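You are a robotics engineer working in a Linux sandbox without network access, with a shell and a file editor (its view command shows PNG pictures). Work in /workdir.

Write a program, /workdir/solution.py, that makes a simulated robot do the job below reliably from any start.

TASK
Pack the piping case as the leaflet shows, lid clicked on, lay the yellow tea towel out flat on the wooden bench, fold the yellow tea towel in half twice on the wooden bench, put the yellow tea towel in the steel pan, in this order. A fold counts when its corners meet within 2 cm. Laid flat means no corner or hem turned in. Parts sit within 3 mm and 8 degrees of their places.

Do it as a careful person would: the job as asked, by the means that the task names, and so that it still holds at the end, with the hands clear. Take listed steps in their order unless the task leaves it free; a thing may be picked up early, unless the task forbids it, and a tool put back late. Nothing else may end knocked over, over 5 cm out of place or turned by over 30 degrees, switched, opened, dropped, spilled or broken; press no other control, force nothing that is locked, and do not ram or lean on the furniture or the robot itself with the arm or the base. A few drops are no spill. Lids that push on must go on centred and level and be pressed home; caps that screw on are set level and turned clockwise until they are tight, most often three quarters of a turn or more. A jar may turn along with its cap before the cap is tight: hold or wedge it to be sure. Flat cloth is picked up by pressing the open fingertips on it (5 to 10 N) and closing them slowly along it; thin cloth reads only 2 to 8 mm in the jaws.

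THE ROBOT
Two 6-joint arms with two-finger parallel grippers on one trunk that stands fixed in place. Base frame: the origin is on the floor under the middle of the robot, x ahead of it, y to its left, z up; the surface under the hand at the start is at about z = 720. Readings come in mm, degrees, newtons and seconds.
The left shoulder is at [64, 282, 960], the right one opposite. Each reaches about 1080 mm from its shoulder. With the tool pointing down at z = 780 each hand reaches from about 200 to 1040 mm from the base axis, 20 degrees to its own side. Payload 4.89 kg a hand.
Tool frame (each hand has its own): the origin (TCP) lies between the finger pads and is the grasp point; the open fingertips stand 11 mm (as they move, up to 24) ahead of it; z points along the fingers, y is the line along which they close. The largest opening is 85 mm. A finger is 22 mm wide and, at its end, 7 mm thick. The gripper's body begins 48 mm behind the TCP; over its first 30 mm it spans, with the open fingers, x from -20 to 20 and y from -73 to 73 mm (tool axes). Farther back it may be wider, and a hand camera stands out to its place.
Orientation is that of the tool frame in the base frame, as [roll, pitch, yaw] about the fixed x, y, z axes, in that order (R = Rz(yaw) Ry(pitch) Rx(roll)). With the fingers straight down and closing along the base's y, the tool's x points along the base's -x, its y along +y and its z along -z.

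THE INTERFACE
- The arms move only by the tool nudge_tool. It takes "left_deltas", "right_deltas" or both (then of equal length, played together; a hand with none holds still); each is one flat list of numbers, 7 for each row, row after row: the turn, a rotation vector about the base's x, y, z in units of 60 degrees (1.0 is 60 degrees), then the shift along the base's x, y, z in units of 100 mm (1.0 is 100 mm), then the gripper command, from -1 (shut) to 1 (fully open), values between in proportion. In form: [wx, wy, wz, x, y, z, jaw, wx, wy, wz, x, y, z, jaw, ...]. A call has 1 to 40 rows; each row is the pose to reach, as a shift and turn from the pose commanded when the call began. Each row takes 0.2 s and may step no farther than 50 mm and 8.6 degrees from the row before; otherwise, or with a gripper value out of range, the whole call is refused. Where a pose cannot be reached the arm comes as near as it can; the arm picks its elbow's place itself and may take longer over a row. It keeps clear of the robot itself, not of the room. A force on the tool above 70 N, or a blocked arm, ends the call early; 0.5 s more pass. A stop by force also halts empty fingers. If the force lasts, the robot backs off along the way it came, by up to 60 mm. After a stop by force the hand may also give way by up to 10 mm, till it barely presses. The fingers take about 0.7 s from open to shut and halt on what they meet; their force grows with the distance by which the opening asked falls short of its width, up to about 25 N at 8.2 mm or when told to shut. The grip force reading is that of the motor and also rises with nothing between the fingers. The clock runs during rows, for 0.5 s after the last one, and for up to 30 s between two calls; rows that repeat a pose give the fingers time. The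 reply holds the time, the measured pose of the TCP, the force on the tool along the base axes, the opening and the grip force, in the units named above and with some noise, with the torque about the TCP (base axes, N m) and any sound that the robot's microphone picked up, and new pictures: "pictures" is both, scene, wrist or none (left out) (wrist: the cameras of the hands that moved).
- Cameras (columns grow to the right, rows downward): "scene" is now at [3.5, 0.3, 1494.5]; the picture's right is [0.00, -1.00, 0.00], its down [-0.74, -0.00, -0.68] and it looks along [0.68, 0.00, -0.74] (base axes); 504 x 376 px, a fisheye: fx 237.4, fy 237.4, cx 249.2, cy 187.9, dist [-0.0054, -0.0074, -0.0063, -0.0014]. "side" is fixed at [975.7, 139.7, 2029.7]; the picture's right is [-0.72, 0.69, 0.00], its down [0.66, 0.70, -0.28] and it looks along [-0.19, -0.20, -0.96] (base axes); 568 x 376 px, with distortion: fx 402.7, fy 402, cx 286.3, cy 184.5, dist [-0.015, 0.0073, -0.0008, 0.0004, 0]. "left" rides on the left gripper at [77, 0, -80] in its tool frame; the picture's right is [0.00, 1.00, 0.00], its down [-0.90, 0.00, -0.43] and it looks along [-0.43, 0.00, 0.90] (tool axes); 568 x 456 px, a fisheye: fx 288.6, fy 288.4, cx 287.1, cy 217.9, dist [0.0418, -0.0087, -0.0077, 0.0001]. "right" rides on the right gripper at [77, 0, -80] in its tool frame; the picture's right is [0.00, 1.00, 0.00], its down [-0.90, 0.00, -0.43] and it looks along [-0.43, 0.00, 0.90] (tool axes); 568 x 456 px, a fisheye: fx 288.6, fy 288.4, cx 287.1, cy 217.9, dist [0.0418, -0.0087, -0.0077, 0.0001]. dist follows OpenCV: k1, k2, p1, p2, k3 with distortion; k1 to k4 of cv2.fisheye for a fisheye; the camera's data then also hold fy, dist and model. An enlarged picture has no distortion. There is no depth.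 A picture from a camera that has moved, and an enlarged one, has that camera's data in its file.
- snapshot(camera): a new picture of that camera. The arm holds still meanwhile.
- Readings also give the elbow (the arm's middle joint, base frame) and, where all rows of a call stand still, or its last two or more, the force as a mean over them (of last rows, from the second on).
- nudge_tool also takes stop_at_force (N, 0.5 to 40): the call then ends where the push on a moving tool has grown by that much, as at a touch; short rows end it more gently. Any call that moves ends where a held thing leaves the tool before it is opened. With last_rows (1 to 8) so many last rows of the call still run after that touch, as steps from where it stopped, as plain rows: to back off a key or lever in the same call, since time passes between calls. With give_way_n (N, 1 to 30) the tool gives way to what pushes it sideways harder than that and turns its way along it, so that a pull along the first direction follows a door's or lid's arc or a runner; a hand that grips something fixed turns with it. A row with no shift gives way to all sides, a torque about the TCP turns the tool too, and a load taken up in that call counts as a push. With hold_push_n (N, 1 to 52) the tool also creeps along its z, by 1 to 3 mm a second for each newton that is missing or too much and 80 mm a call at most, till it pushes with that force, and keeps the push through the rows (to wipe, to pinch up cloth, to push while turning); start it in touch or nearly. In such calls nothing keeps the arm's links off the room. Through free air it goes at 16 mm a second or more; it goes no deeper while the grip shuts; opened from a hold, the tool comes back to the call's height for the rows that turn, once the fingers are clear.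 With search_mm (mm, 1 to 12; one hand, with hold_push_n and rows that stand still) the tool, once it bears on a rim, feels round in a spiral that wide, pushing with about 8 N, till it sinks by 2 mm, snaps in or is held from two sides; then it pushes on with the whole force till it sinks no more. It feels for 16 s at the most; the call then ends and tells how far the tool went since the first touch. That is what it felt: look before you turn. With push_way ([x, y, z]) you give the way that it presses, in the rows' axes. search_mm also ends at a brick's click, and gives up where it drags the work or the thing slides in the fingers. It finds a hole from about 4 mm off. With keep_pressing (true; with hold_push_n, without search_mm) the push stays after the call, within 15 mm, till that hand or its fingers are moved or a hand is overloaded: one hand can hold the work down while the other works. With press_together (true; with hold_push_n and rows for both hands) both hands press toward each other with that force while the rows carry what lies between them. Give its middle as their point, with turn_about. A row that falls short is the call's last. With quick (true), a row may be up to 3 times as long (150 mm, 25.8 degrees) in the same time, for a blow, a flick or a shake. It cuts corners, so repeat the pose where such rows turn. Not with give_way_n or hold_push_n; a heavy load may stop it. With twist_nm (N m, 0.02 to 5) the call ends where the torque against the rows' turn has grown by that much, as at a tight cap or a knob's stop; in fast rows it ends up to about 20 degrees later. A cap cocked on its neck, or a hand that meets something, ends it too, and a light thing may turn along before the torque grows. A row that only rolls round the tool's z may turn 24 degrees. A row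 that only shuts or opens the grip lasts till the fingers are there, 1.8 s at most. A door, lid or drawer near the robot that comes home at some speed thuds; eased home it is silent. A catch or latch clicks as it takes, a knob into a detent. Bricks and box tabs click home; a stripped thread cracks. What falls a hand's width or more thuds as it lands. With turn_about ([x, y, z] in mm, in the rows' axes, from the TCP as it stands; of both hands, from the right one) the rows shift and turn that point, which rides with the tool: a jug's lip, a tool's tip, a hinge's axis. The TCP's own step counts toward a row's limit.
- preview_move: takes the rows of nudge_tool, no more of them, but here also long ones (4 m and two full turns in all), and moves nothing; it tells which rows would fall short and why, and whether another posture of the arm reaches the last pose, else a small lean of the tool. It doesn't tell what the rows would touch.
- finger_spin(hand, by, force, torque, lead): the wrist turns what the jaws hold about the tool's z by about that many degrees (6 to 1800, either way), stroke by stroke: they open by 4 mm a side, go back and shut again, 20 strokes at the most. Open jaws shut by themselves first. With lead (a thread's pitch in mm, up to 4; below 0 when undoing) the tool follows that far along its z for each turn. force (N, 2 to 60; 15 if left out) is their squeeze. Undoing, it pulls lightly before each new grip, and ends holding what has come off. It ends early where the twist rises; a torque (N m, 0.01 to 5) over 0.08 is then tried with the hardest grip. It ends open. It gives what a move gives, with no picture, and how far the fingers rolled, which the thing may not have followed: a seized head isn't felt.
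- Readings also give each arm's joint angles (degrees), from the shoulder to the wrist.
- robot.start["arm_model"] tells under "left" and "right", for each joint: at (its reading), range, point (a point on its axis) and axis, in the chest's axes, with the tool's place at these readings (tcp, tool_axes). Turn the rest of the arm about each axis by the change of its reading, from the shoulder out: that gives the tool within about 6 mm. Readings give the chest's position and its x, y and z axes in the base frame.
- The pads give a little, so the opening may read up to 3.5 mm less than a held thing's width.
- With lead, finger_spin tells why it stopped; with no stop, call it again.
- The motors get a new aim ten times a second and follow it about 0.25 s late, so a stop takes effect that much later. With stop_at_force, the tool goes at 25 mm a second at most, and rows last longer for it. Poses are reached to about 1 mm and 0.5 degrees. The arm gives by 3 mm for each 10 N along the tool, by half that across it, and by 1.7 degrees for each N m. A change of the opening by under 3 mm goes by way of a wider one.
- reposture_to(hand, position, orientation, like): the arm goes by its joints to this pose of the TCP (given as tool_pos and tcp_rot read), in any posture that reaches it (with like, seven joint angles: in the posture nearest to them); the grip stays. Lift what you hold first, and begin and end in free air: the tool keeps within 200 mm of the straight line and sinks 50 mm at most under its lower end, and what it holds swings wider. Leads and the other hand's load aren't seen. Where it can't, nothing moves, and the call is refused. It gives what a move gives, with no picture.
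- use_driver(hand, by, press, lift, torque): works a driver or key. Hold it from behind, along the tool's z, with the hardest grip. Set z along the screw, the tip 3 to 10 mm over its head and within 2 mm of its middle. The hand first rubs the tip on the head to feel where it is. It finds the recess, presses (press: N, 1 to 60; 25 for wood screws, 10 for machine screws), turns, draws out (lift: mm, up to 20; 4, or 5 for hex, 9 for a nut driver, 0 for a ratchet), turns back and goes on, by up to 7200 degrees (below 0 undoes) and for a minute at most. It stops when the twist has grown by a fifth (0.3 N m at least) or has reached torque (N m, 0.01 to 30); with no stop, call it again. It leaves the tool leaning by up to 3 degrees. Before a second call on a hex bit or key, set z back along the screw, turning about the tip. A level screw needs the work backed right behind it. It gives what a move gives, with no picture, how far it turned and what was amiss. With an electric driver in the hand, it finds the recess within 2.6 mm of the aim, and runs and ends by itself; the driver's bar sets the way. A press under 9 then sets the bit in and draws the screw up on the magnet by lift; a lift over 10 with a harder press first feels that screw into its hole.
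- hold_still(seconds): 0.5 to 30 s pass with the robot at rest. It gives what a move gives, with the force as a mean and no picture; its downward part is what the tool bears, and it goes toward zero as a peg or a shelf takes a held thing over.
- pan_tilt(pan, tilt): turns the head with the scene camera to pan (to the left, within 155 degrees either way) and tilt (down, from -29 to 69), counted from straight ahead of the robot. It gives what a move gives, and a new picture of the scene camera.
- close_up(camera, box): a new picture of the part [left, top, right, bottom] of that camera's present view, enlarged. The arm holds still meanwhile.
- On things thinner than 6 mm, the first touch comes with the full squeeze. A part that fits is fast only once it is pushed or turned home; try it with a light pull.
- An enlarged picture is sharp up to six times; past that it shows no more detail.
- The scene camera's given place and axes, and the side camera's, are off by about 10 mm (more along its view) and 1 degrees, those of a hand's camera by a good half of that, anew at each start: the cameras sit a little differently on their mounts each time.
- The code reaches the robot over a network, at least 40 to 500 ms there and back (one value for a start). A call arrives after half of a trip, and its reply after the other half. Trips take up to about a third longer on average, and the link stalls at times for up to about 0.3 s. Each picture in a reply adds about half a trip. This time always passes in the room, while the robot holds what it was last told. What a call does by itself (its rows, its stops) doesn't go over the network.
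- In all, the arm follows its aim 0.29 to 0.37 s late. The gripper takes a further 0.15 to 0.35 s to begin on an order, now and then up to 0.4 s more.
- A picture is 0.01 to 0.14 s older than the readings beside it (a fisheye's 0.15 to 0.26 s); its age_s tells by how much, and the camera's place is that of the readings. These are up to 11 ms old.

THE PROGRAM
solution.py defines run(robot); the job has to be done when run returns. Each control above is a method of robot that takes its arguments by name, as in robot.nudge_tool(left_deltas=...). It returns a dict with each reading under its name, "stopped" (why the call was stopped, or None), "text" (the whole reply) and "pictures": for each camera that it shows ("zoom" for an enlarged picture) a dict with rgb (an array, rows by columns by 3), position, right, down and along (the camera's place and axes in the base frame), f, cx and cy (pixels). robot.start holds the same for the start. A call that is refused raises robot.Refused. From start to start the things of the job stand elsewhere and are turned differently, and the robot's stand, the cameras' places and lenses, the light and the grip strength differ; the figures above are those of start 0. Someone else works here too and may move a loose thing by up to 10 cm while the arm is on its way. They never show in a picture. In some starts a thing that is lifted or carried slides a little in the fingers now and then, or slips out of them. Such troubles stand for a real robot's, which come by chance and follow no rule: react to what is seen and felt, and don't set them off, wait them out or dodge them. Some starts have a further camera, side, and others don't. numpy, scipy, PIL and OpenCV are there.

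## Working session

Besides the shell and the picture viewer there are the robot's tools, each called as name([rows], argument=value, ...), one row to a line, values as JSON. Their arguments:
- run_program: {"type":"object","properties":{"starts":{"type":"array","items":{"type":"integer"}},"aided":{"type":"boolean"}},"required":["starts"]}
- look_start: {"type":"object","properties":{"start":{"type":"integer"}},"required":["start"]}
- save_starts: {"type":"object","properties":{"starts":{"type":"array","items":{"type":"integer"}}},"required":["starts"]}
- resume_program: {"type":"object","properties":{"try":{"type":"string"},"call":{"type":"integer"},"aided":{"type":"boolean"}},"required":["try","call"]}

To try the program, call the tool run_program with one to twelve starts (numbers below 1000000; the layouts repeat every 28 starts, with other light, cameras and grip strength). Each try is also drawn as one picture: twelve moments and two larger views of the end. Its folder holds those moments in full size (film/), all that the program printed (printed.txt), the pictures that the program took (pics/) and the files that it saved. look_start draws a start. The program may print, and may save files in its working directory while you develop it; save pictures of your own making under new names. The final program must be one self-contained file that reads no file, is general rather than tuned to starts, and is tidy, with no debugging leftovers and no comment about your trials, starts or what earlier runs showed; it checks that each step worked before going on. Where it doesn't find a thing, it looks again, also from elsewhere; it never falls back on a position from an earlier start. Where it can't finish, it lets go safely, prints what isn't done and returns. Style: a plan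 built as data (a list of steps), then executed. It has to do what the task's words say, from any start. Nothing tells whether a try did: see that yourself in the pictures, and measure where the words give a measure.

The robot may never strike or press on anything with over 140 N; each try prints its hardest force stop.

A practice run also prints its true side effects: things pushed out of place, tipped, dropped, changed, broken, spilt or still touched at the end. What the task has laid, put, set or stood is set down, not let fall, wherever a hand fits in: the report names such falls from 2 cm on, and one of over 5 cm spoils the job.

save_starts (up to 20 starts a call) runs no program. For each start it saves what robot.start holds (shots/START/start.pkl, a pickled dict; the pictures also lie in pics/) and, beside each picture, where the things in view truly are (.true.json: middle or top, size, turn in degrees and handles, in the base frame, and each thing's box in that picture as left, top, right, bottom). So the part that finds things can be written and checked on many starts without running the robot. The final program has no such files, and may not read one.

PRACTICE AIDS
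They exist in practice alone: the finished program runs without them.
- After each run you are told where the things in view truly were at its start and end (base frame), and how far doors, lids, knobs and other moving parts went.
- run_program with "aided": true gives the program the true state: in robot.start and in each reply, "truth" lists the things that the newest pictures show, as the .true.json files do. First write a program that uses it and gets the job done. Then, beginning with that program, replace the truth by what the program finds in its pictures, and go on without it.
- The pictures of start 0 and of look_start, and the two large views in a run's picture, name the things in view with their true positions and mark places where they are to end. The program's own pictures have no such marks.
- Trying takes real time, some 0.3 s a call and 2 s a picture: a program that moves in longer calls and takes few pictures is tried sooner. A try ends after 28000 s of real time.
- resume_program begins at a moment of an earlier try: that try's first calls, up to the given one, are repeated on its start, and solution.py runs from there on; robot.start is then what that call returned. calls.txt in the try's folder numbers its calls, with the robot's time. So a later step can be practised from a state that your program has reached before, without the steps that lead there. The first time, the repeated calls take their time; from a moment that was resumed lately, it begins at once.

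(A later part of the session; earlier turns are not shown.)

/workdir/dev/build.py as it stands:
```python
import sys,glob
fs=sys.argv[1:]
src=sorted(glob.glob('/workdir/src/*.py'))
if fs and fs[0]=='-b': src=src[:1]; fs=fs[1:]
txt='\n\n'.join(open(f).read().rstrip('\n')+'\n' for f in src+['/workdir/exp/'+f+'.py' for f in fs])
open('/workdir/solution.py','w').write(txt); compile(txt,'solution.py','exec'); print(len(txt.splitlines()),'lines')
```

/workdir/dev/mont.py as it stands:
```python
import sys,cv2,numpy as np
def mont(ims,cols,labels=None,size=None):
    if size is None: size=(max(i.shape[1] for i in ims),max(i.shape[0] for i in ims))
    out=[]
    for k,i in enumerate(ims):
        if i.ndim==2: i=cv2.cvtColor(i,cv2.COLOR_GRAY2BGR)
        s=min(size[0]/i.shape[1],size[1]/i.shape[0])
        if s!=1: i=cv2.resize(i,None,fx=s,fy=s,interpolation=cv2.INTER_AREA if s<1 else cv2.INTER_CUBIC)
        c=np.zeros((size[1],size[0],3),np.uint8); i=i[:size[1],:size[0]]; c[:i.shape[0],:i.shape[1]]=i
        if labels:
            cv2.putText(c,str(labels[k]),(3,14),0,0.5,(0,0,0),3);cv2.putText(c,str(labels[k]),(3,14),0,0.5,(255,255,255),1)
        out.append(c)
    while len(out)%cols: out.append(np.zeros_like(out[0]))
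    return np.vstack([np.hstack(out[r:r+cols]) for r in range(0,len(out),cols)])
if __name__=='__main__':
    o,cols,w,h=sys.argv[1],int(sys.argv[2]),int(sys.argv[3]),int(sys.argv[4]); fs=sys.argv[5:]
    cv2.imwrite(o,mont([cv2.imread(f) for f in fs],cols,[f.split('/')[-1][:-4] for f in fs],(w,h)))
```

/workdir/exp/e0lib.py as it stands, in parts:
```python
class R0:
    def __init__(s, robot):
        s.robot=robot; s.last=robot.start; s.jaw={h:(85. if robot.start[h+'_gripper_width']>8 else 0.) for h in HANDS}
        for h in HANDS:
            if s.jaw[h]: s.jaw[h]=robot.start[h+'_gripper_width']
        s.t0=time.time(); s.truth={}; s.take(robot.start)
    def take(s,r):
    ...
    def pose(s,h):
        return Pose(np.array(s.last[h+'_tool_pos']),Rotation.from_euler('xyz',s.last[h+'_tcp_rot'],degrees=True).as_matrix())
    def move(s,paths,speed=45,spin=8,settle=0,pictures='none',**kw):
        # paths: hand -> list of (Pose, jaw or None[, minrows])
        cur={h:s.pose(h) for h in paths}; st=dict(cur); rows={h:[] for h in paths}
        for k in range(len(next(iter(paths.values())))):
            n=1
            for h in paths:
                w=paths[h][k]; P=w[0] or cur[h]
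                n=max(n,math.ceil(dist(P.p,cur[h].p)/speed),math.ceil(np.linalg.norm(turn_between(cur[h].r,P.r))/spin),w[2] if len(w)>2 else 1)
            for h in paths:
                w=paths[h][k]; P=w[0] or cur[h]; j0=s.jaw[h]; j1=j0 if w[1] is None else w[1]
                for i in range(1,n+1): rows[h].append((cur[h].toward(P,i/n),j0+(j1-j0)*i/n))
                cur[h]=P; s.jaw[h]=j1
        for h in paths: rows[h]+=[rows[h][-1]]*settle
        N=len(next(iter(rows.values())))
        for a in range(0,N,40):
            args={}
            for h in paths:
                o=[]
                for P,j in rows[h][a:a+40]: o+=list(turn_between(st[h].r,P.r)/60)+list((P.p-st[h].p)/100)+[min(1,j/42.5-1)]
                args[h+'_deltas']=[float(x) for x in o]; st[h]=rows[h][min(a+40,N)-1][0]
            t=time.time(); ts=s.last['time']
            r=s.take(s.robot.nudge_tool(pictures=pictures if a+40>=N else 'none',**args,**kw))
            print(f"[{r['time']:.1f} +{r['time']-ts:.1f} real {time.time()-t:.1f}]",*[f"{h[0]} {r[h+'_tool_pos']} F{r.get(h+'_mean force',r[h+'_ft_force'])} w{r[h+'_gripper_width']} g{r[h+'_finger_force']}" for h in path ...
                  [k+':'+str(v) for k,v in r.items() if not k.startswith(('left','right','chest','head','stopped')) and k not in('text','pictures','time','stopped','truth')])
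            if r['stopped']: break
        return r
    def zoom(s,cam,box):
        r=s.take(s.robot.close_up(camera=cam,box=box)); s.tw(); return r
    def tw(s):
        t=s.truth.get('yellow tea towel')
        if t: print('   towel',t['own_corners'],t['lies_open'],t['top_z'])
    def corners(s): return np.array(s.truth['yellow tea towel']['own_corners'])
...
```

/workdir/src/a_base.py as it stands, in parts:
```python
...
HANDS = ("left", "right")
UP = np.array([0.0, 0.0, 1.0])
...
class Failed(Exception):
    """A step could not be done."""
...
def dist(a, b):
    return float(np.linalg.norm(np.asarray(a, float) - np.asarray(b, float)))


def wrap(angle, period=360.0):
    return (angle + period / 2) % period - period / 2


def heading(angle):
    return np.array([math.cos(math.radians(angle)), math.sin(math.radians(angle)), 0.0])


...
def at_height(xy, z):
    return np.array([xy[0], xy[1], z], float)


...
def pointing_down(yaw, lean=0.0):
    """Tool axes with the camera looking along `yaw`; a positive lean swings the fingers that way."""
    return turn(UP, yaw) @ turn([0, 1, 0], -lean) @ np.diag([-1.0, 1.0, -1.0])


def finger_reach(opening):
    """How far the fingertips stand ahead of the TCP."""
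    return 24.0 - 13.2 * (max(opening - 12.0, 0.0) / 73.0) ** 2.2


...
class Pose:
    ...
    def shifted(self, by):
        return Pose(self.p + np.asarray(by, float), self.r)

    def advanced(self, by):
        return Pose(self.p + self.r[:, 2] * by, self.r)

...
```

run_program(starts=[0,10,14], aided=true)

```text
start 0: the program ran to its end; ended at 77 s after 27 calls; force stops 0; side effects: none; picture: runs/005_start0/film.png
truly, at the start (base frame, mm): piping case middle [588.0, 245.0, 736.0], turned -90.0 degrees; red piping tip middle [707.0, 393.0, 741.0], turned -164.0 degrees; orange piping tip middle [564.0, 24.0, 741.0], turned -38.0 degrees; yellow piping tip middle [498.0, 287.0, 741.0], turned 143.0 degrees; green piping tip middle [792.0, 435.0, 741.0], turned -49.0 degrees; teal piping tip middle [606.0, 85.0, 741.0], turned -19.0 degrees; blue piping tip middle [749.0, 293.0, 749.0], turned 7.0 degrees; purple piping tip middle [741.0, 67.0, 741.0], turned 118.0 degrees; pink piping tip middle [758.0, 413.0, 730.0], turned -162.0 degrees; brown piping tip middle [534.0, 405.0, 741.0], turned 171.0 degrees; case lid middle [848.0, 245.0, 769.0], turned -90.0 degrees; yellow tea towel middle [749.0, -59.0, 742.0], its own corners [[742.0, -10.0, 721.0], [664.0, -95.0, 721.0], [774.0, -170.0, 721.0], [873.0, 30.0, 721.0]], 29% lying open; wooden bench top [821.0, -90.0, 720.0], turned 90.0 degrees; towel pan top [668.0, -402.0, 724.0], turned -80.0 degrees; steel pan middle [668.0, -402.0, 740.0], turned -80.0 degrees; black pastry board middle [788.0, 245.0, 724.0], turned -90.0 degrees
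truly, at the end (base frame, mm): piping case middle [588.0, 245.0, 736.0], turned -90.0 degrees; red piping tip middle [707.0, 393.0, 741.0], turned -164.0 degrees; orange piping tip middle [564.0, 24.0, 741.0], turned -38.0 degrees; yellow piping tip middle [498.0, 287.0, 741.0], turned 143.0 degrees; green piping tip middle [792.0, 435.0, 741.0], turned -49.0 degrees; teal piping tip middle [606.0, 85.0, 741.0], turned -19.0 degrees; blue piping tip middle [749.0, 293.0, 749.0], turned 7.0 degrees; purple piping tip middle [776.0, 30.0, 730.0], turned 2.0 degrees; pink piping tip middle [758.0, 413.0, 730.0], turned -162.0 degrees; brown piping tip middle [534.0, 405.0, 741.0], turned 171.0 degrees; case lid middle [840.0, 231.0, 769.0], turned -90.0 degrees; yellow tea towel middle [665.0, -47.0, 744.0], its own corners [[694.0, 7.0, 721.0], [638.0, -58.0, 721.0], [614.0, -205.0, 721.0], [687.0, -125.0, 721.0]], 22% lying open; wooden bench top [821.0, -90.0, 720.0], turned 90.0 degrees; towel pan top [668.0, -402.0, 724.0], turned -80.0 degrees; black pastry board middle [788.0, 245.0, 724.0], turned -90.0 degrees; piping case leaflet middle [1028.0, -18.0, 853.0], turned -90.0 degrees
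y as muc []
[25.9 +9.5 real 17.1] r [864.6, 23.3, 745.5] F[-0.08, -0.01, 6.03] w2.4 g25.2  []
[27.4 +1.5 real 4.5] r [863.8, 23.1, 782.0] F[-0.2, -0.1, 1.0] w2.4 g24.8  []
[28.8 +1.4 real 3.3] r [861.9, 23.0, 856.2] F[-0.6, 0.1, -0.4] w2.4 g24.9  []
   towel [[742.0, -10.0, 721.0], [665.0, -92.0, 721.0], [772.0, -171.0, 721.0], [862.0, 23.0, 831.0]] 0.36 842.0
[31.3 +2.5 real 5.1] r [779.9, 63.0, 1032.3] F[-0.2, -0.4, 0.3] w2.4 g24.9  []
[33.5 +2.2 real 5.7] r [640.8, -60.8, 1030.5] F[-0.3, -0.5, 0.5] w85.1 g0.1  []
   towel [[733.0, 112.0, 728.0], [678.0, -44.0, 735.0], [865.0, -120.0, 721.0], [860.0, 44.0, 732.0]] 0.4 795.0
corner 2 [ 865. -120.  721.] yaw -56.003540851749506 along False
[36.7 +3.2 real 2.6] r [853.4, -102.6, 755.4] F[0.5, -0.5, -0.4] w35.3 g0.1  []
[38.9 +2.2 real 5.4] r [853.4, -103.2, 744.9] F[-0.1, -0.9, 1.8] w35.3 g0.1 stopped in row 7 (right hand): the force on the tool changed by as muc []
[43.0 +4.1 real 10.3] r [854.1, -103.6, 745.5] F[-0.47, -0.08, 5.72] w1.9 g24.7  []
[44.5 +1.5 real 5.6] r [853.7, -103.6, 782.2] F[-0.1, -1.1, -0.1] w1.9 g24.2  []
[48.7 +4.2 real 11.1] r [690.4, -60.2, 1249.3] F[-0.93, -0.01, 0.49] w1.9 g24.5  []
   towel [[644.0, -5.0, 812.0], [631.0, -90.0, 1023.0], [745.0, -77.0, 1207.0], [650.0, -97.0, 864.0]] 0.1 1245.0
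[56.4 +7.7 real 15.7] r [691.2, 141.0, 851.0] F[0.1, -0.7, -0.8] w50.0 g0.1  []
[58.9 +2.5 real 2.7] r [640.1, -60.5, 1028.0] F[-1.1, 0.0, -0.3] w85.3 g0.1  []
   towel [[657.0, -216.0, 721.0], [614.0, -69.0, 752.0], [767.0, 143.0, 747.0], [649.0, -219.0, 725.0]] 0.34 763.0
corner 2 [767. 143. 747.] yaw -29.77786677373159 along True
[61.9 +3.0 real 2.2] r [764.3, 134.4, 764.3] F[-2.4, -3.1, 11.2] w35.7 g0.2  []
[63.2 +1.3 real 1.9] r [765.2, 135.4, 763.7] F[-0.4, 0.2, 1.3] w35.7 g0.0 stopped in row 3 (right hand): the force on the tool changed by as muc []
[67.4 +4.2 real 6.4] r [765.5, 136.1, 765.5] F[0.59, 1.11, 5.99] w1.6 g22.9  []
[68.9 +1.5 real 5.1] r [764.8, 135.4, 802.0] F[-0.3, 0.8, -0.6] w1.6 g21.8  []
[73.3 +4.4 real 9.2] r [691.7, -61.2, 1249.8] F[-0.75, -0.43, 0.09] w1.6 g22.3  []
   towel [[691.0, -5.0, 721.0], [626.0, -88.0, 941.0], [689.0, -61.0, 1231.0], [702.0, -123.0, 831.0]] 0.1 1234.0
[74.8 +1.5 real 2.0] r [690.6, -39.0, 1246.2] F[0.1, 0.4, -0.3] w1.6 g23.2  []
[77.0 +2.2 real 5.0] r [640.8, -58.9, 1030.7] F[0.6, -1.0, -0.5] w84.8 g0.2  []
   towel [[694.0, 7.0, 721.0], [638.0, -58.0, 721.0], [614.0, -205.0, 721.0], [687.0, -125.0, 721.0]] 0.22 803.0
138.573548078537

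start 10: the program ran to its end; ended at 71 s after 26 calls; force stops 0; side effects: none; picture: runs/005_start10/film.png
truly, at the start (base frame, mm): piping case middle [624.0, 242.0, 736.0], turned -91.0 degrees; red piping tip middle [668.0, 420.0, 741.0], turned -2.0 degrees; orange piping tip middle [772.0, 263.0, 749.0], turned 25.0 degrees; yellow piping tip middle [876.0, 24.0, 741.0], turned 110.0 degrees; green piping tip middle [741.0, 139.0, 749.0], turned 43.0 degrees; teal piping tip middle [769.0, 414.0, 730.0], turned 7.0 degrees; blue piping tip middle [743.0, 436.0, 741.0], turned -127.0 degrees; purple piping tip middle [1009.0, 290.0, 741.0], turned -177.0 degrees; pink piping tip middle [744.0, 89.0, 741.0], turned -63.0 degrees; brown piping tip middle [943.0, 67.0, 741.0], turned 11.0 degrees; case lid middle [898.0, 245.0, 769.0], turned -90.0 degrees; yellow tea towel middle [711.0, -113.0, 743.0], its own corners [[678.0, -67.0, 721.0], [643.0, -185.0, 723.0], [735.0, -204.0, 764.0], [796.0, 24.0, 721.0]], 29% lying open; wooden bench top [871.0, -90.0, 720.0], turned 90.0 degrees; towel pan top [810.0, -408.0, 724.0], turned -100.0 degrees; black pastry board middle [838.0, 245.0, 724.0], turned -90.0 degrees
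truly, at the end (base frame, mm): piping case middle [624.0, 242.0, 736.0], turned -91.0 degrees; red piping tip middle [668.0, 420.0, 741.0], turned -2.0 degrees; orange piping tip middle [775.0, 269.0, 749.0], turned 24.0 degrees; yellow piping tip middle [876.0, 24.0, 741.0], turned 110.0 degrees; green piping tip middle [698.0, 341.0, 730.0], turned -98.0 degrees; teal piping tip middle [769.0, 414.0, 730.0], turned 7.0 degrees; blue piping tip middle [743.0, 436.0, 741.0], turned -127.0 degrees; purple piping tip middle [1009.0, 290.0, 741.0], turned -177.0 degrees; pink piping tip middle [742.0, 128.0, 733.0], turned -11.0 degrees; brown piping tip middle [943.0, 67.0, 741.0], turned 11.0 degrees; case lid middle [901.0, 249.0, 769.0], turned -91.0 degrees; yellow tea towel middle [707.0, -70.0, 739.0], its own corners [[682.0, 0.0, 724.0], [738.0, -53.0, 721.0], [742.0, -124.0, 721.0], [605.0, -163.0, 723.0]], 19% lying open; wooden bench top [871.0, -90.0, 720.0], turned 90.0 degrees; towel pan top [810.0, -408.0, 724.0], turned -100.0 degrees; black pastry board middle [841.0, 250.0, 724.0], turned -91.0 degrees
hanged by as muc []
[10.8 +3.3 real 6.0] r [791.6, 15.3, 745.7] F[-0.05, -0.86, 5.78] w2.1 g23.8  []
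[12.1 +1.3 real 4.2] r [790.1, 15.4, 783.5] F[-0.2, -1.2, -0.8] w2.1 g23.6  []
[14.8 +2.7 real 6.5] r [754.2, -42.7, 1174.9] F[0.1, -0.1, -0.4] w2.1 g23.9  []
   towel [[633.0, -7.0, 895.0], [818.0, -50.0, 721.0], [795.0, -111.0, 777.0], [753.0, -42.0, 1150.0]] 0.15 1162.0
[15.9 +1.1 real 1.7] r [753.2, -39.2, 1175.8] F[-0.2, 0.3, -0.4] w2.1 g24.2  []
[17.8 +1.9 real 5.4] r [690.3, -59.5, 1031.0] F[0.1, -0.2, 0.6] w84.8 g0.2  []
   towel [[731.0, 23.0, 729.0], [828.0, -65.0, 721.0], [771.0, -99.0, 721.0], [630.0, -106.0, 729.0]] 0.2 795.0
corner 3 [ 630. -106.  729.] yaw 29.491361803170193 along False
[20.1 +2.3 real 1.9] r [647.7, -97.7, 755.5] F[0.5, 0.6, -0.1] w35.9 g0.1  []
[22.0 +1.9 real 3.4] r [648.3, -95.8, 745.4] F[0.0, -0.2, 2.0] w35.9 g0.1 stopped in row 6 (right hand): the force on the tool changed by as muc []
[25.1 +3.1 real 6.9] r [648.9, -96.2, 746.5] F[0.41, -0.58, 5.89] w0.2 g18.6  []
[26.4 +1.3 real 3.6] r [648.4, -97.2, 783.6] F[0.5, -0.2, -0.1] w0.2 g18.5  []
[29.9 +3.5 real 2.1] r [729.5, -61.7, 1216.8] F[-0.1, -0.1, -0.1] w0.2 g18.8  []
   towel [[732.0, 24.0, 726.0], [828.0, -65.0, 721.0], [771.0, -99.0, 721.0], [635.0, -115.0, 737.0]] 0.19 794.0
[47.0 +17.1 real 13.9] r [743.0, 139.7, 850.0] F[0.2, 0.1, -0.6] w53.8 g2.0  []
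[49.3 +2.3 real 3.1] r [690.4, -61.9, 1029.7] F[0.3, -0.7, 0.5] w85.2 g0.1  []
   towel [[732.0, 24.0, 726.0], [828.0, -65.0, 721.0], [771.0, -99.0, 721.0], [635.0, -115.0, 737.0]] 0.19 794.0
corner 3 [ 635. -115.  737.] yaw -55.61965527615513 along True
[52.3 +3.0 real 2.5] r [643.8, -110.0, 754.6] F[-0.9, 0.3, 0.4] w36.2 g0.1  []
[54.0 +1.7 real 4.1] r [643.7, -108.5, 745.0] F[-1.3, -0.5, 1.8] w36.2 g0.1 stopped in row 6 (right hand): the force on the tool changed by as muc []
[62.5 +8.5 real 17.7] r [643.4, -107.9, 745.9] F[-0.57, -0.16, 6.05] w4.7 g3.8  []
[64.4 +1.9 real 5.4] r [643.3, -108.4, 783.1] F[-0.8, 0.0, 0.2] w2.3 g23.8  []
[67.7 +3.3 real 7.4] r [728.9, -63.5, 1218.3] F[-0.3, 0.1, -0.6] w2.3 g23.7  []
   towel [[711.0, -7.0, 933.0], [744.0, -56.0, 721.0], [786.0, -108.0, 823.0], [732.0, -64.0, 1206.0]] 0.16 1206.0
[68.7 +1.0 real 1.7] r [728.8, -59.6, 1218.3] F[-0.2, 0.3, 0.0] w2.3 g23.7  []
[70.8 +2.1 real 5.2] r [690.2, -58.9, 1029.9] F[0.1, 0.4, 0.1] w85.2 g0.1  []
   towel [[682.0, 0.0, 724.0], [738.0, -53.0, 721.0], [742.0, -124.0, 721.0], [605.0, -163.0, 723.0]] 0.19 789.0
114.06980085372925

start 14: the program ran to its end; ended at 63 s after 26 calls; force stops 0; side effects: none; picture: runs/005_start14/film.png
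truly, at the start (base frame, mm): piping case middle [590.0, 357.0, 736.0], turned -88.0 degrees; red piping tip middle [804.0, 390.0, 749.0], turned 30.0 degrees; orange piping tip middle [690.0, 250.0, 741.0], turned 124.0 degrees; yellow piping tip middle [818.0, 462.0, 741.0], turned -116.0 degrees; green piping tip middle [765.0, 93.0, 741.0], turned 6.0 degrees; teal piping tip middle [622.0, 219.0, 741.0], turned -168.0 degrees; blue piping tip middle [719.0, 354.0, 749.0], turned -62.0 degrees; purple piping tip middle [908.0, 82.0, 741.0], turned -144.0 degrees; pink piping tip middle [878.0, 496.0, 741.0], turned -158.0 degrees; brown piping tip middle [668.0, 94.0, 741.0], turned 110.0 degrees; case lid middle [898.0, 295.0, 769.0], turned -90.0 degrees; yellow tea towel middle [735.0, -45.0, 741.0], its own corners [[728.0, 6.0, 721.0], [642.0, -44.0, 734.0], [650.0, -168.0, 721.0], [871.0, 19.0, 721.0]], 32% lying open; wooden bench top [871.0, -40.0, 720.0], turned 90.0 degrees; towel pan top [727.0, -358.0, 724.0], turned -58.0 degrees; steel pan middle [727.0, -358.0, 740.0], turned -58.0 degrees; black pastry board middle [838.0, 295.0, 724.0], turned -90.0 degrees
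truly, at the end (base frame, mm): piping case middle [590.0, 357.0, 736.0], turned -88.0 degrees; red piping tip middle [804.0, 390.0, 749.0], turned 30.0 degrees; orange piping tip middle [690.0, 250.0, 741.0], turned 124.0 degrees; yellow piping tip middle [818.0, 462.0, 741.0], turned -116.0 degrees; green piping tip middle [765.0, 93.0, 741.0], turned 6.0 degrees; teal piping tip middle [622.0, 219.0, 741.0], turned -168.0 degrees; blue piping tip middle [719.0, 354.0, 749.0], turned -62.0 degrees; purple piping tip middle [908.0, 82.0, 741.0], turned -144.0 degrees; pink piping tip middle [878.0, 496.0, 741.0], turned -158.0 degrees; brown piping tip middle [668.0, 94.0, 741.0], turned 110.0 degrees; case lid middle [898.0, 295.0, 769.0], turned -90.0 degrees; yellow tea towel middle [736.0, -49.0, 740.0], its own corners [[728.0, 6.0, 721.0], [641.0, -42.0, 734.0], [638.0, -167.0, 721.0], [873.0, 20.0, 733.0]], 36% lying open; wooden bench top [871.0, -40.0, 720.0], turned 90.0 degrees; towel pan top [727.0, -358.0, 724.0], turned -58.0 degrees; black pastry board middle [838.0, 295.0, 724.0], turned -90.0 degrees; piping case leaflet middle [1079.0, -60.0, 853.0], turned -86.0 degrees
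.1, 14.8, 746.3] F[-1.3, -0.54, 5.74] w0.2 g22.1  []
[13.8 +1.4 real 4.2] r [862.0, 14.9, 783.1] F[0.5, -0.1, -0.4] w0.2 g22.6  []
[15.1 +1.3 real 1.0] r [860.4, 14.5, 888.2] F[0.3, 0.5, -0.1] w0.2 g22.5  []
   towel [[728.0, 6.0, 721.0], [643.0, -44.0, 734.0], [650.0, -168.0, 721.0], [873.0, 19.0, 734.0]] 0.35 785.0
[16.4 +1.3 real 0.9] r [845.6, 28.1, 922.7] F[-1.0, 0.5, -0.4] w0.2 g22.5  []
[18.9 +2.5 real 2.3] r [690.2, -11.7, 1030.3] F[1.5, -0.2, 0.5] w85.3 g0.2  []
   towel [[728.0, 6.0, 721.0], [643.0, -44.0, 734.0], [650.0, -168.0, 721.0], [873.0, 19.0, 734.0]] 0.35 785.0
corner 2 [ 650. -168.  721.] yaw 54.111357044784 along False
[21.7 +2.8 real 1.7] r [660.8, -150.8, 752.5] F[-0.3, -0.3, 0.1] w35.6 g0.1  []
[23.5 +1.8 real 2.2] r [662.1, -150.6, 744.8] F[-0.2, -0.2, 0.6] w35.6 g0.1 stopped in row 6 (right hand): the force on the tool changed by as muc []
[27.8 +4.3 real 8.0] r [662.4, -150.6, 745.4] F[0.22, -0.34, 6.03] w0.0 g30.3  []
[29.0 +1.2 real 4.1] r [661.1, -150.9, 759.2] F[-0.8, 1.1, 0.3] w0.0 g30.4 stopped in row 3 (right hand): the held thing left the tool; the comma []
[32.5 +3.5 real 2.4] r [726.8, -32.9, 1202.0] F[-0.7, 0.3, 0.1] w0.0 g30.4  []
   towel [[728.0, 6.0, 721.0], [643.0, -43.0, 734.0], [642.0, -160.0, 721.0], [873.0, 19.0, 734.0]] 0.35 785.0
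[39.5 +7.0 real 4.2] r [741.5, 190.5, 849.7] F[0.7, 0.5, 0.2] w49.9 g0.1  []
[41.9 +2.4 real 2.7] r [693.4, -10.6, 1029.3] F[0.5, -0.6, 0.0] w84.5 g0.1  []
   towel [[728.0, 6.0, 721.0], [643.0, -43.0, 734.0], [642.0, -160.0, 721.0], [873.0, 19.0, 734.0]] 0.35 785.0
corner 2 [ 642. -160.  721.] yaw -40.14690361300762 along True
[44.5 +2.6 real 1.4] r [647.6, -152.3, 755.9] F[0.1, 0.5, -0.2] w35.9 g0.0  []
[46.4 +1.9 real 2.3] r [647.7, -151.3, 744.6] F[0.6, -1.3, 0.9] w35.9 g0.2 stopped in row 6 (right hand): the force on the tool changed by as muc []
[55.3 +8.9 real 17.7] r [647.6, -151.0, 745.3] F[-0.19, 0.95, 6.09] w0.0 g21.0  []
[56.6 +1.3 real 3.5] r [647.1, -151.0, 782.7] F[-0.3, -0.7, -0.1] w0.0 g21.0  []
[59.9 +3.3 real 2.3] r [724.8, -33.5, 1202.4] F[-0.2, -0.3, 0.3] w0.0 g20.8  []
   towel [[728.0, 6.0, 721.0], [641.0, -42.0, 734.0], [638.0, -167.0, 721.0], [873.0, 20.0, 733.0]] 0.36 785.0
[61.0 +1.1 real 0.7] r [725.0, -29.9, 1202.6] F[0.6, 0.4, 0.9] w0.0 g20.6  []
[62.8 +1.8 real 2.3] r [692.1, -11.4, 1031.9] F[-0.3, -0.2, -0.9] w85.1 g0.0  []
   towel [[728.0, 6.0, 721.0], [641.0, -42.0, 734.0], [638.0, -167.0, 721.0], [873.0, 20.0, 733.0]] 0.36 785.0
84.97006130218506
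```

```bash
cd /workdir; ls runs
```

```text
003_start0
004_start0
005_start0
005_start10
005_start14
```

```bash
cd /workdir; grep -h stopped runs/005_start*/printed.txt | grep -v "changed by" | cut -c1-200; cat runs/005_start0/calls.txt | sed -n 1,12p;  python3 dev/mont.py view/a.png 5 380 340 $(ls runs/005_start0/pics/*.png | tail -n +5) $(ls runs/005_start14/pics/*.png | tail -n +5 | grep right | head -6 | tail -5)
```

```text
[29.0 +1.2 real 4.1] r [661.1, -150.9, 759.2] F[-0.8, 1.1, 0.3] w0.0 g30.4 stopped in row 3 (right hand): the held thing left the tool; the comma []
1 1.3 s nudge_tool
2 3.4 s nudge_tool
3 5.9 s nudge_tool
4 14.8 s nudge_tool
5 16.4 s nudge_tool
6 25.9 s nudge_tool
7 27.4 s nudge_tool
8 28.8 s nudge_tool
9 29.1 s close_up
10 31.3 s nudge_tool
11 33.5 s nudge_tool
12 36.7 s nudge_tool
```

View /workdir/view/a.png

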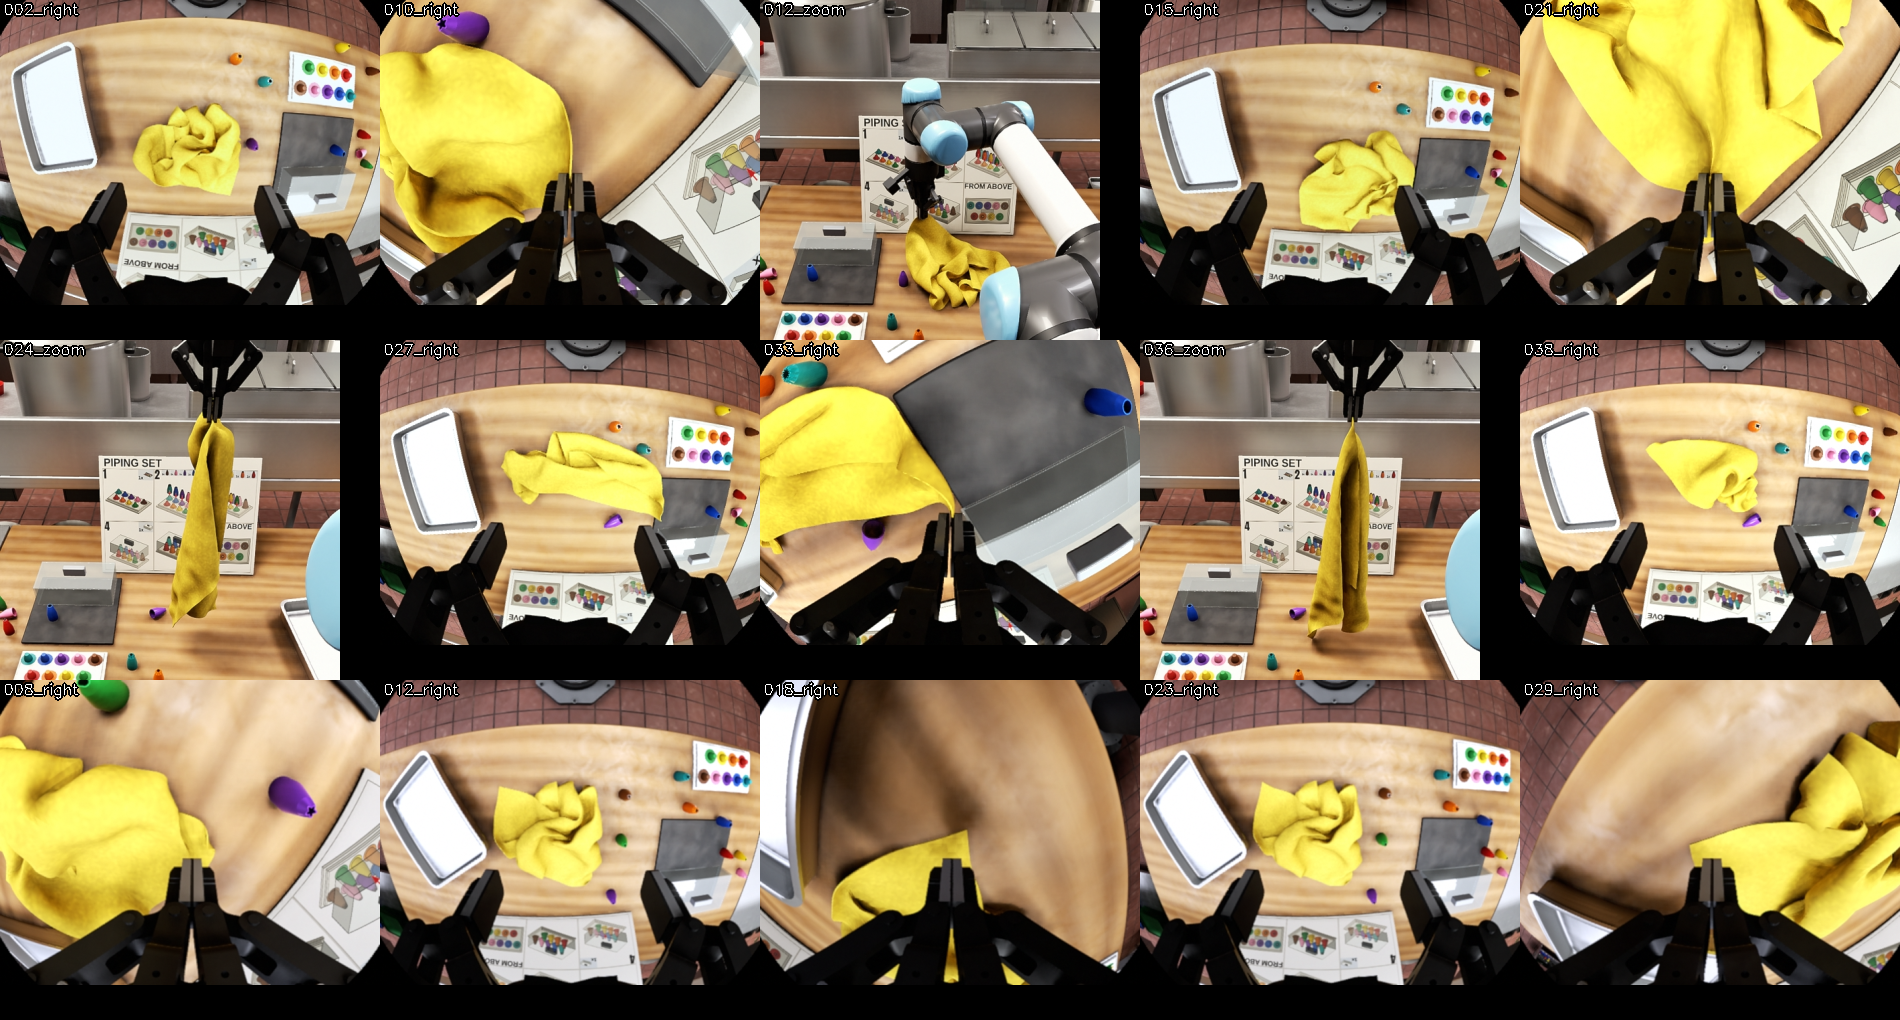

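```bash
cd /workdir; cat > src/b_kin.py <<'E'
# ---------------------------------------------------------------- the arms' kinematics

class Arm:
    """Closed-form kinematics of one arm, elbow up and wrist outward as it starts."""

    UPPER, FORE, OFFSET, WRIST, TOOL = 425.0, 392.0, 134.0, 100.0, 242.0
    JOINT_MARGIN = np.array([3.0, 3.0, 12.0, 4.0, 3.0, 3.0])
    WRIST_BEND = (18.0, 158.0)

    def __init__(self, hand, start):
        model = start["arm_model"][hand]
        self.mirror = np.array([1.0, 1.0 if hand == "left" else -1.0, 1.0])
        self.base = np.array(start["chest position"]) + model["point"][0]
        ranges = np.delete(np.array(model["range"]), 2, axis=0)
        self.low = ranges[:, 0] + self.JOINT_MARGIN
        self.high = ranges[:, 1] - self.JOINT_MARGIN
        self.low[4], self.high[4] = self.WRIST_BEND

    def solve(self, p, r):
        """For n poses: joint angles (n, 6), whether each is within reach, and the joints' places (n, 5, 3)."""
        x, z = r[:, :, 0] * self.mirror, r[:, :, 2] * self.mirror
        wrist = (p - self.base) * self.mirror - self.TOOL * z
        span = np.maximum(np.hypot(wrist[:, 0], wrist[:, 1]), 1.0)
        swing = np.arctan2(wrist[:, 1], wrist[:, 0]) + np.arcsin(np.minimum(self.OFFSET / span, 1.0))
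        out = np.stack([np.cos(swing), np.sin(swing), 0 * swing], 1)
        side = np.cross(UP, out)
        link = np.cross(z, side)
        link /= np.maximum(np.linalg.norm(link, axis=1, keepdims=True), 1e-9)
        knuckle = wrist - self.WRIST * link + self.OFFSET * side
        ahead, above = np.sum(knuckle * out, 1), knuckle[:, 2]
        cosine = (ahead ** 2 + above ** 2 - self.UPPER ** 2 - self.FORE ** 2) / (2 * self.UPPER * self.FORE)
        bend = np.arccos(np.clip(cosine, -1, 1))
        rise = np.arctan2(ahead, above) - np.arctan2(self.FORE * np.sin(bend), self.UPPER + self.FORE * np.cos(bend))
        pitch = np.degrees(rise + bend - np.arctan2(np.sum(link * out, 1), link[:, 2])) + 90
        roll = np.arctan2(np.sum(np.cross(link, x) * z, 1), -np.sum(link * x, 1))
        joints = np.stack([-np.degrees(swing), np.degrees(rise), np.degrees(bend), wrap(pitch - 104) + 104,
                           np.degrees(np.arccos(np.clip(-np.sum(z * side, 1), -1, 1))), np.degrees(roll)], 1)
        fits = np.all((joints >= self.low) & (joints <= self.high), 1) & (span > self.OFFSET + 60)
        elbow = self.UPPER * (np.sin(rise)[:, None] * out + np.cos(rise)[:, None] * UP)
        places = np.stack([-self.OFFSET * side, elbow - self.OFFSET * side, elbow, knuckle, wrist], 1)
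        return joints, fits, places * self.mirror + self.base

    def reaches(self, poses):
        """Whether the arm can follow these closely spaced poses without a jump of any joint."""
        joints, fits, _ = self.solve(np.array([q.p for q in poses]), np.array([q.r for q in poses]))
        return bool(fits.all() and np.abs(np.diff(joints, axis=0, prepend=joints[:1])).max() < 45)
E
cat > dev/t_kin.py <<'E'
import pickle
exec(open('src/a_base.py').read());exec(open('src/b_kin.py').read())
worst=0
for s in range(28):
    d=pickle.load(open(f'shots/{s}/start.pkl','rb'))
    for h in HANDS:
        a=Arm(h,d); j,ok,pl=a.solve(np.array([d[h+'_tool_pos']]),Rotation.from_euler('xyz',[d[h+'_tcp_rot']],degrees=True).as_matrix())
        e=np.abs(j[0]-np.delete(d[h+'_joint angles'],2)).max(); worst=max(worst,e)
        if e>.5 or not ok[0]: print(s,h,j.round(1),d[h+'_joint angles'],d[h+'_tcp_rot'])
print(worst)
a=Arm('left',d); print(a.solve(np.array([[799.7,-20.2,900.1]]),pointing_down(0,60)[None])[0].round(1),'[28.5, 53.5, 0.0, 81.1, 191.1, 114.2, 15.2]')
E
python3 dev/t_kin.py
python3 - <<'E'
s=open('exp/e0lib.py').read()
s="\n_LOG=[]\ndef log(*a):\n    if not _LOG: _LOG.append(open('log.txt','a'))\n    print(*a,file=_LOG[0],flush=True)\n"+s.replace("print(","log(")
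s=s.replace("not k.startswith(('left','right','chest','head','stopped'))","not k.startswith(('left_','right_','left joints','right joints','chest','head','stopped'))")
s=s.replace("s.t0=time.time();","s.arm={h:Arm(h,robot.start) for h in HANDS}; s.t0=time.time();")
s+='''
    def tool(s,H,p,yaw,leans=(0,10,20,30,40,50,60,70,80)):
        out=np.array(p)-s.arm[H].base; sg=1 if out@heading(yaw)>0 else -1
        for l in leans:
            P=Pose(np.array(p,float),pointing_down(yaw,l*sg))
            if s.arm[H].reaches([P]): return P
        raise Failed(f'no reach {H} {p} {yaw}')
    def tipat(s,H,p,yaw,w=0):
        out=np.array(p)-s.arm[H].base; sg=1 if out@heading(yaw)>0 else -1
        for l in range(0,81,10):
            P=Pose(np.array(p,float),pointing_down(yaw,l*sg)).advanced(-finger_reach(w))
            if s.arm[H].reaches([P,P.shifted([0,0,30])]): return P
        raise Failed(f'no reach {H} {p} {yaw}')
    def pinch2(s,H,p,yaw,w=50,f=7,n=8,z=720):
        P=s.tipat(H,at_height(p,z+14),yaw,w); P=P.shifted([0,0,11*abs(P.r[2,0])])
        s.move({H:[(s.tool(H,P.p+[0,0,70],yaw),w),(P,w)]})
        s.move({H:[(P.shifted([0,0,-20]),w)]},speed=4,stop_at_force=4)
        s.move({H:[(None,w,1),(None,0,n),(None,0,2)]},hold_push_n=f,push_way=[0,0,-1])
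        r=s.move({H:[(s.pose(H).shifted([0,0,30]),0)]},speed=15,settle=2)
        return r[H+'_gripper_width']
    def clear_tips(s):
        B=s.truth['black pastry board']['centre'] if 'black pastry board' in s.truth else None
        L=np.array(s.truth['case lid']['centre']); Bn=np.array(s.truth['wooden bench']['top'])
        tips={n:np.array(t['centre']) for n,t in s.truth.items() if 'piping tip' in n}
        spots=[Bn+[dx,560,0] for dx in (-290,-240,-190,-140,-90,-40,10,60)]
        spots=[q for q in spots if all(dist(q[:2],t[:2])>40 for t in tips.values())]
        for n,t in tips.items():
            if t[1]-Bn[1]<240 and spots:
                q=spots.pop(0); yaw=0
                P=s.tool('left',at_height(t,t[2]+6 if t[2]>735 else 746),yaw); Q=Pose(at_height(q,P.p[2]-(8 if t[2]>745 else 0)+1),P.r)
                s.move({'left':[(s.tool('left',P.p+[0,0,130],0),55),(P.shifted([0,0,50]),55),(P,55,4),(None,55,2),(None,0,1),(None,0,4),(P.shifted([0,0,50]),0),(s.tool('left',P.p+[0,0,130],0),0),(Q.shifted([0,0,130]),0),(Q,0,6),(None,0,2),(None,45,4),(Q.shifted([0,0,130]),45)]})
'''
open('exp/e0lib.py','w').write(s)
s=open('dev/build.py').read().replace("src=src[:1]","src=src[:2]");open('dev/build.py','w').write(s)
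E
cat > exp/e3.py <<'E'
def run(robot):
    g=R0(robot); D=pointing_down(0)
    W=np.array([700,-60,720.])
    T=lambda H,p,yaw=0:(g.tipat(H,p,yaw),0)
    # right holds corner 2; lay it along -y so that the far corner stays at the left
    g.move({'right':[T('right',[640,90,1250]),T('right',[640,90,1225]),T('right',[640,-150,900]),T('right',[640,-330,830]),T('right',[640,-420,830])]},speed=40)
    g.move({'left':[(Pose(np.array([600,50,1000.]),D),60)]},pictures='both'); g.tw()
    C=g.corners(); n=np.array([0,-1.,0])
    for k in range(3):
        w=g.pinch2('left',g.corners()[0]+n*22,0)
        if w>1: break
        g.move({'left':[(Pose(np.array([600,50,1000.]),D),60)]},pictures='both'); g.tw()
    g.move({'left':[T('left',[700,120,900]),T('left',[760,150,1020])],'right':[T('right',[700,-300,900]),T('right',[760,-270,1020])]},speed=40,settle=2,pictures='scene'); g.tw()
    g.move({'left':[(g.pose('left').shifted([0,70,0]),0)],'right':[(g.pose('right').shifted([0,-70,0]),0)]},speed=5,stop_at_force=2.5)
    g.zoom('scene',[170,50,330,210])
    yl,yr=g.pose('left').p[1],g.pose('right').p[1]; h=(yl-yr)/2-5; log('half',h)
    g.move({'left':[T('left',[860,-60+h,1000]),T('left',[840,-60+h,950]),T('left',[620,-60+h,800]),T('left',[560,-60+h,790])],'right':[T('right',[860,-60-h,1000]),T('right',[840,-60-h,950]),T('right',[620,-60-h,800]),T('right',[560,-60-h,790])]},speed=40,pictures='scene')
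    g.zoom('scene',[170,90,330,250])
E
python3 dev/build.py -b e0lib e3; sed -n 20,27p runs/005_start0/calls.txt
```

```text
0.10876312690861312
[[ 28.5  53.5  81.1 191.3 114.4  15.2]] [28.5, 53.5, 0.0, 81.1, 191.1, 114.2, 15.2]
247 lines
20 61.9 s nudge_tool
21 63.2 s nudge_tool
22 67.4 s nudge_tool
23 68.9 s nudge_tool
24 73.3 s nudge_tool
25 73.5 s close_up
26 74.8 s nudge_tool
27 77.0 s nudge_tool
```

resume_program(try="005_start0", call=25, aided=true)

```text
start 0: the program ran to its end; ended at 103 s after 11 calls; force stops 0; side effects: pastry towel is still touched; picture: runs/006_start0/film.png
truly, at the start (base frame, mm): piping case middle [588.0, 245.0, 736.0], turned -90.0 degrees; red piping tip middle [707.0, 393.0, 741.0], turned -164.0 degrees; orange piping tip middle [564.0, 24.0, 741.0], turned -38.0 degrees; yellow piping tip middle [498.0, 287.0, 741.0], turned 143.0 degrees; green piping tip middle [792.0, 435.0, 741.0], turned -49.0 degrees; teal piping tip middle [606.0, 85.0, 741.0], turned -19.0 degrees; blue piping tip middle [749.0, 293.0, 749.0], turned 7.0 degrees; purple piping tip middle [741.0, 67.0, 741.0], turned 118.0 degrees; pink piping tip middle [758.0, 413.0, 730.0], turned -162.0 degrees; brown piping tip middle [534.0, 405.0, 741.0], turned 171.0 degrees; case lid middle [848.0, 245.0, 769.0], turned -90.0 degrees; yellow tea towel middle [749.0, -59.0, 742.0], its own corners [[742.0, -10.0, 721.0], [664.0, -95.0, 721.0], [774.0, -170.0, 721.0], [873.0, 30.0, 721.0]], 29% lying open; wooden bench top [821.0, -90.0, 720.0], turned 90.0 degrees; towel pan top [668.0, -402.0, 724.0], turned -80.0 degrees; steel pan middle [668.0, -402.0, 740.0], turned -80.0 degrees; black pastry board middle [788.0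, 245.0, 724.0], turned -90.0 degrees
truly, at the end (base frame, mm): piping case middle [588.0, 245.0, 736.0], turned -90.0 degrees; red piping tip middle [707.0, 393.0, 741.0], turned -164.0 degrees; orange piping tip middle [534.0, -155.0, 741.0], turned -64.0 degrees; yellow piping tip middle [498.0, 287.0, 741.0], turned 143.0 degrees; green piping tip middle [792.0, 435.0, 741.0], turned -49.0 degrees; teal piping tip middle [595.0, -58.0, 732.0], turned 168.0 degrees; blue piping tip middle [749.0, 293.0, 749.0], turned 7.0 degrees; purple piping tip middle [776.0, 30.0, 730.0], turned 2.0 degrees; pink piping tip middle [758.0, 413.0, 730.0], turned -162.0 degrees; brown piping tip middle [534.0, 405.0, 741.0], turned 171.0 degrees; case lid middle [840.0, 231.0, 769.0], turned -90.0 degrees; yellow tea towel middle [578.0, -36.0, 752.0], its own corners [[567.0, 170.0, 784.0], [701.0, -113.0, 721.0], [558.0, -292.0, 795.0], [703.0, 37.0, 721.0]], 43% lying open; wooden bench top [821.0, -90.0, 720.0], turned 90.0 degrees; towel pan top [668.0, -402.0, 724.0], turned -80.0 degrees; steel pan middle [668.0, -402.0, 740.0], turned -80.0 degrees; black pastry board middle [788.0, 245.0, 724.0], turned -90.0 degrees
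```

```bash
cd /workdir; cut -c1-230 runs/006_start0/log.txt; python3 dev/mont.py view/a.png 3 500 450 $(ls runs/006_start0/pics/*.png | tail -n 6)
```

```text
[79.6 +6.1 real 15.1] r [638.7, -419.7, 854.9] F[1.2, 0.3, 0.3] w1.7 g22.7  []
[82.1 +2.5 real 7.8] l [600.1, 50.2, 1000.0] F[0.6, -0.9, 0.0] w59.9 g0.1  []
   towel [[619.0, 27.0, 721.0], [668.0, -187.0, 724.0], [637.0, -419.0, 836.0], [682.0, -202.0, 721.0]] 0.41 839.0
[84.6 +2.5 real 6.3] l [618.5, 4.4, 755.4] F[0.2, -0.6, -0.2] w50.2 g0.0  []
[86.5 +1.9 real 5.0] l [619.3, 5.1, 743.1] F[-1.0, -0.5, 1.5] w50.2 g0.8 stopped in row 6 (left hand): the force on the tool changed by as much []
[91.0 +4.5 real 12.3] l [619.5, 5.6, 746.1] F[0.07, 0.85, 7.37] w2.5 g24.9  []
[92.8 +1.8 real 4.7] l [618.5, 5.1, 773.0] F[-0.22, -0.02, 0.08] w2.5 g24.7  []
[96.1 +3.3 real 8.5] l [760.7, 150.1, 1043.6] F[0.12, -0.29, 0.63] w2.5 g24.7 r [759.3, -269.6, 1044.4] F[-0.14, 0.68, 0.58] w1.7 g22.9  []
   towel [[765.0, 151.0, 1019.0], [717.0, -133.0, 776.0], [758.0, -270.0, 1026.0], [808.0, 75.0, 839.0]] 0.22 1034.0
[98.5 +2.4 real 4.2] l [760.5, 177.0, 1044.5] F[-0.1, -3.2, -0.4] w2.5 g24.5 r [759.8, -296.2, 1044.3] F[0.4, 2.8, -0.7] w1.7 g21.9 stopped in row 8 (right hand): the force on the tool changed by as muc []
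   towel [[768.0, 172.0, 1015.0], [724.0, -115.0, 807.0], [758.0, -296.0, 1025.0], [781.0, 63.0, 858.0]] 0.19 1035.0
half 231.6
[102.5 +4.0 real 8.8] l [559.9, 172.1, 813.1] F[-0.7, -0.9, -0.2] w2.5 g25.1 r [559.7, -292.2, 813.2] F[0.4, 2.2, 0.8] w1.7 g22.7  []
   towel [[567.0, 170.0, 784.0], [701.0, -113.0, 721.0], [558.0, -292.0, 795.0], [703.0, 37.0, 721.0]] 0.43 804.0
```

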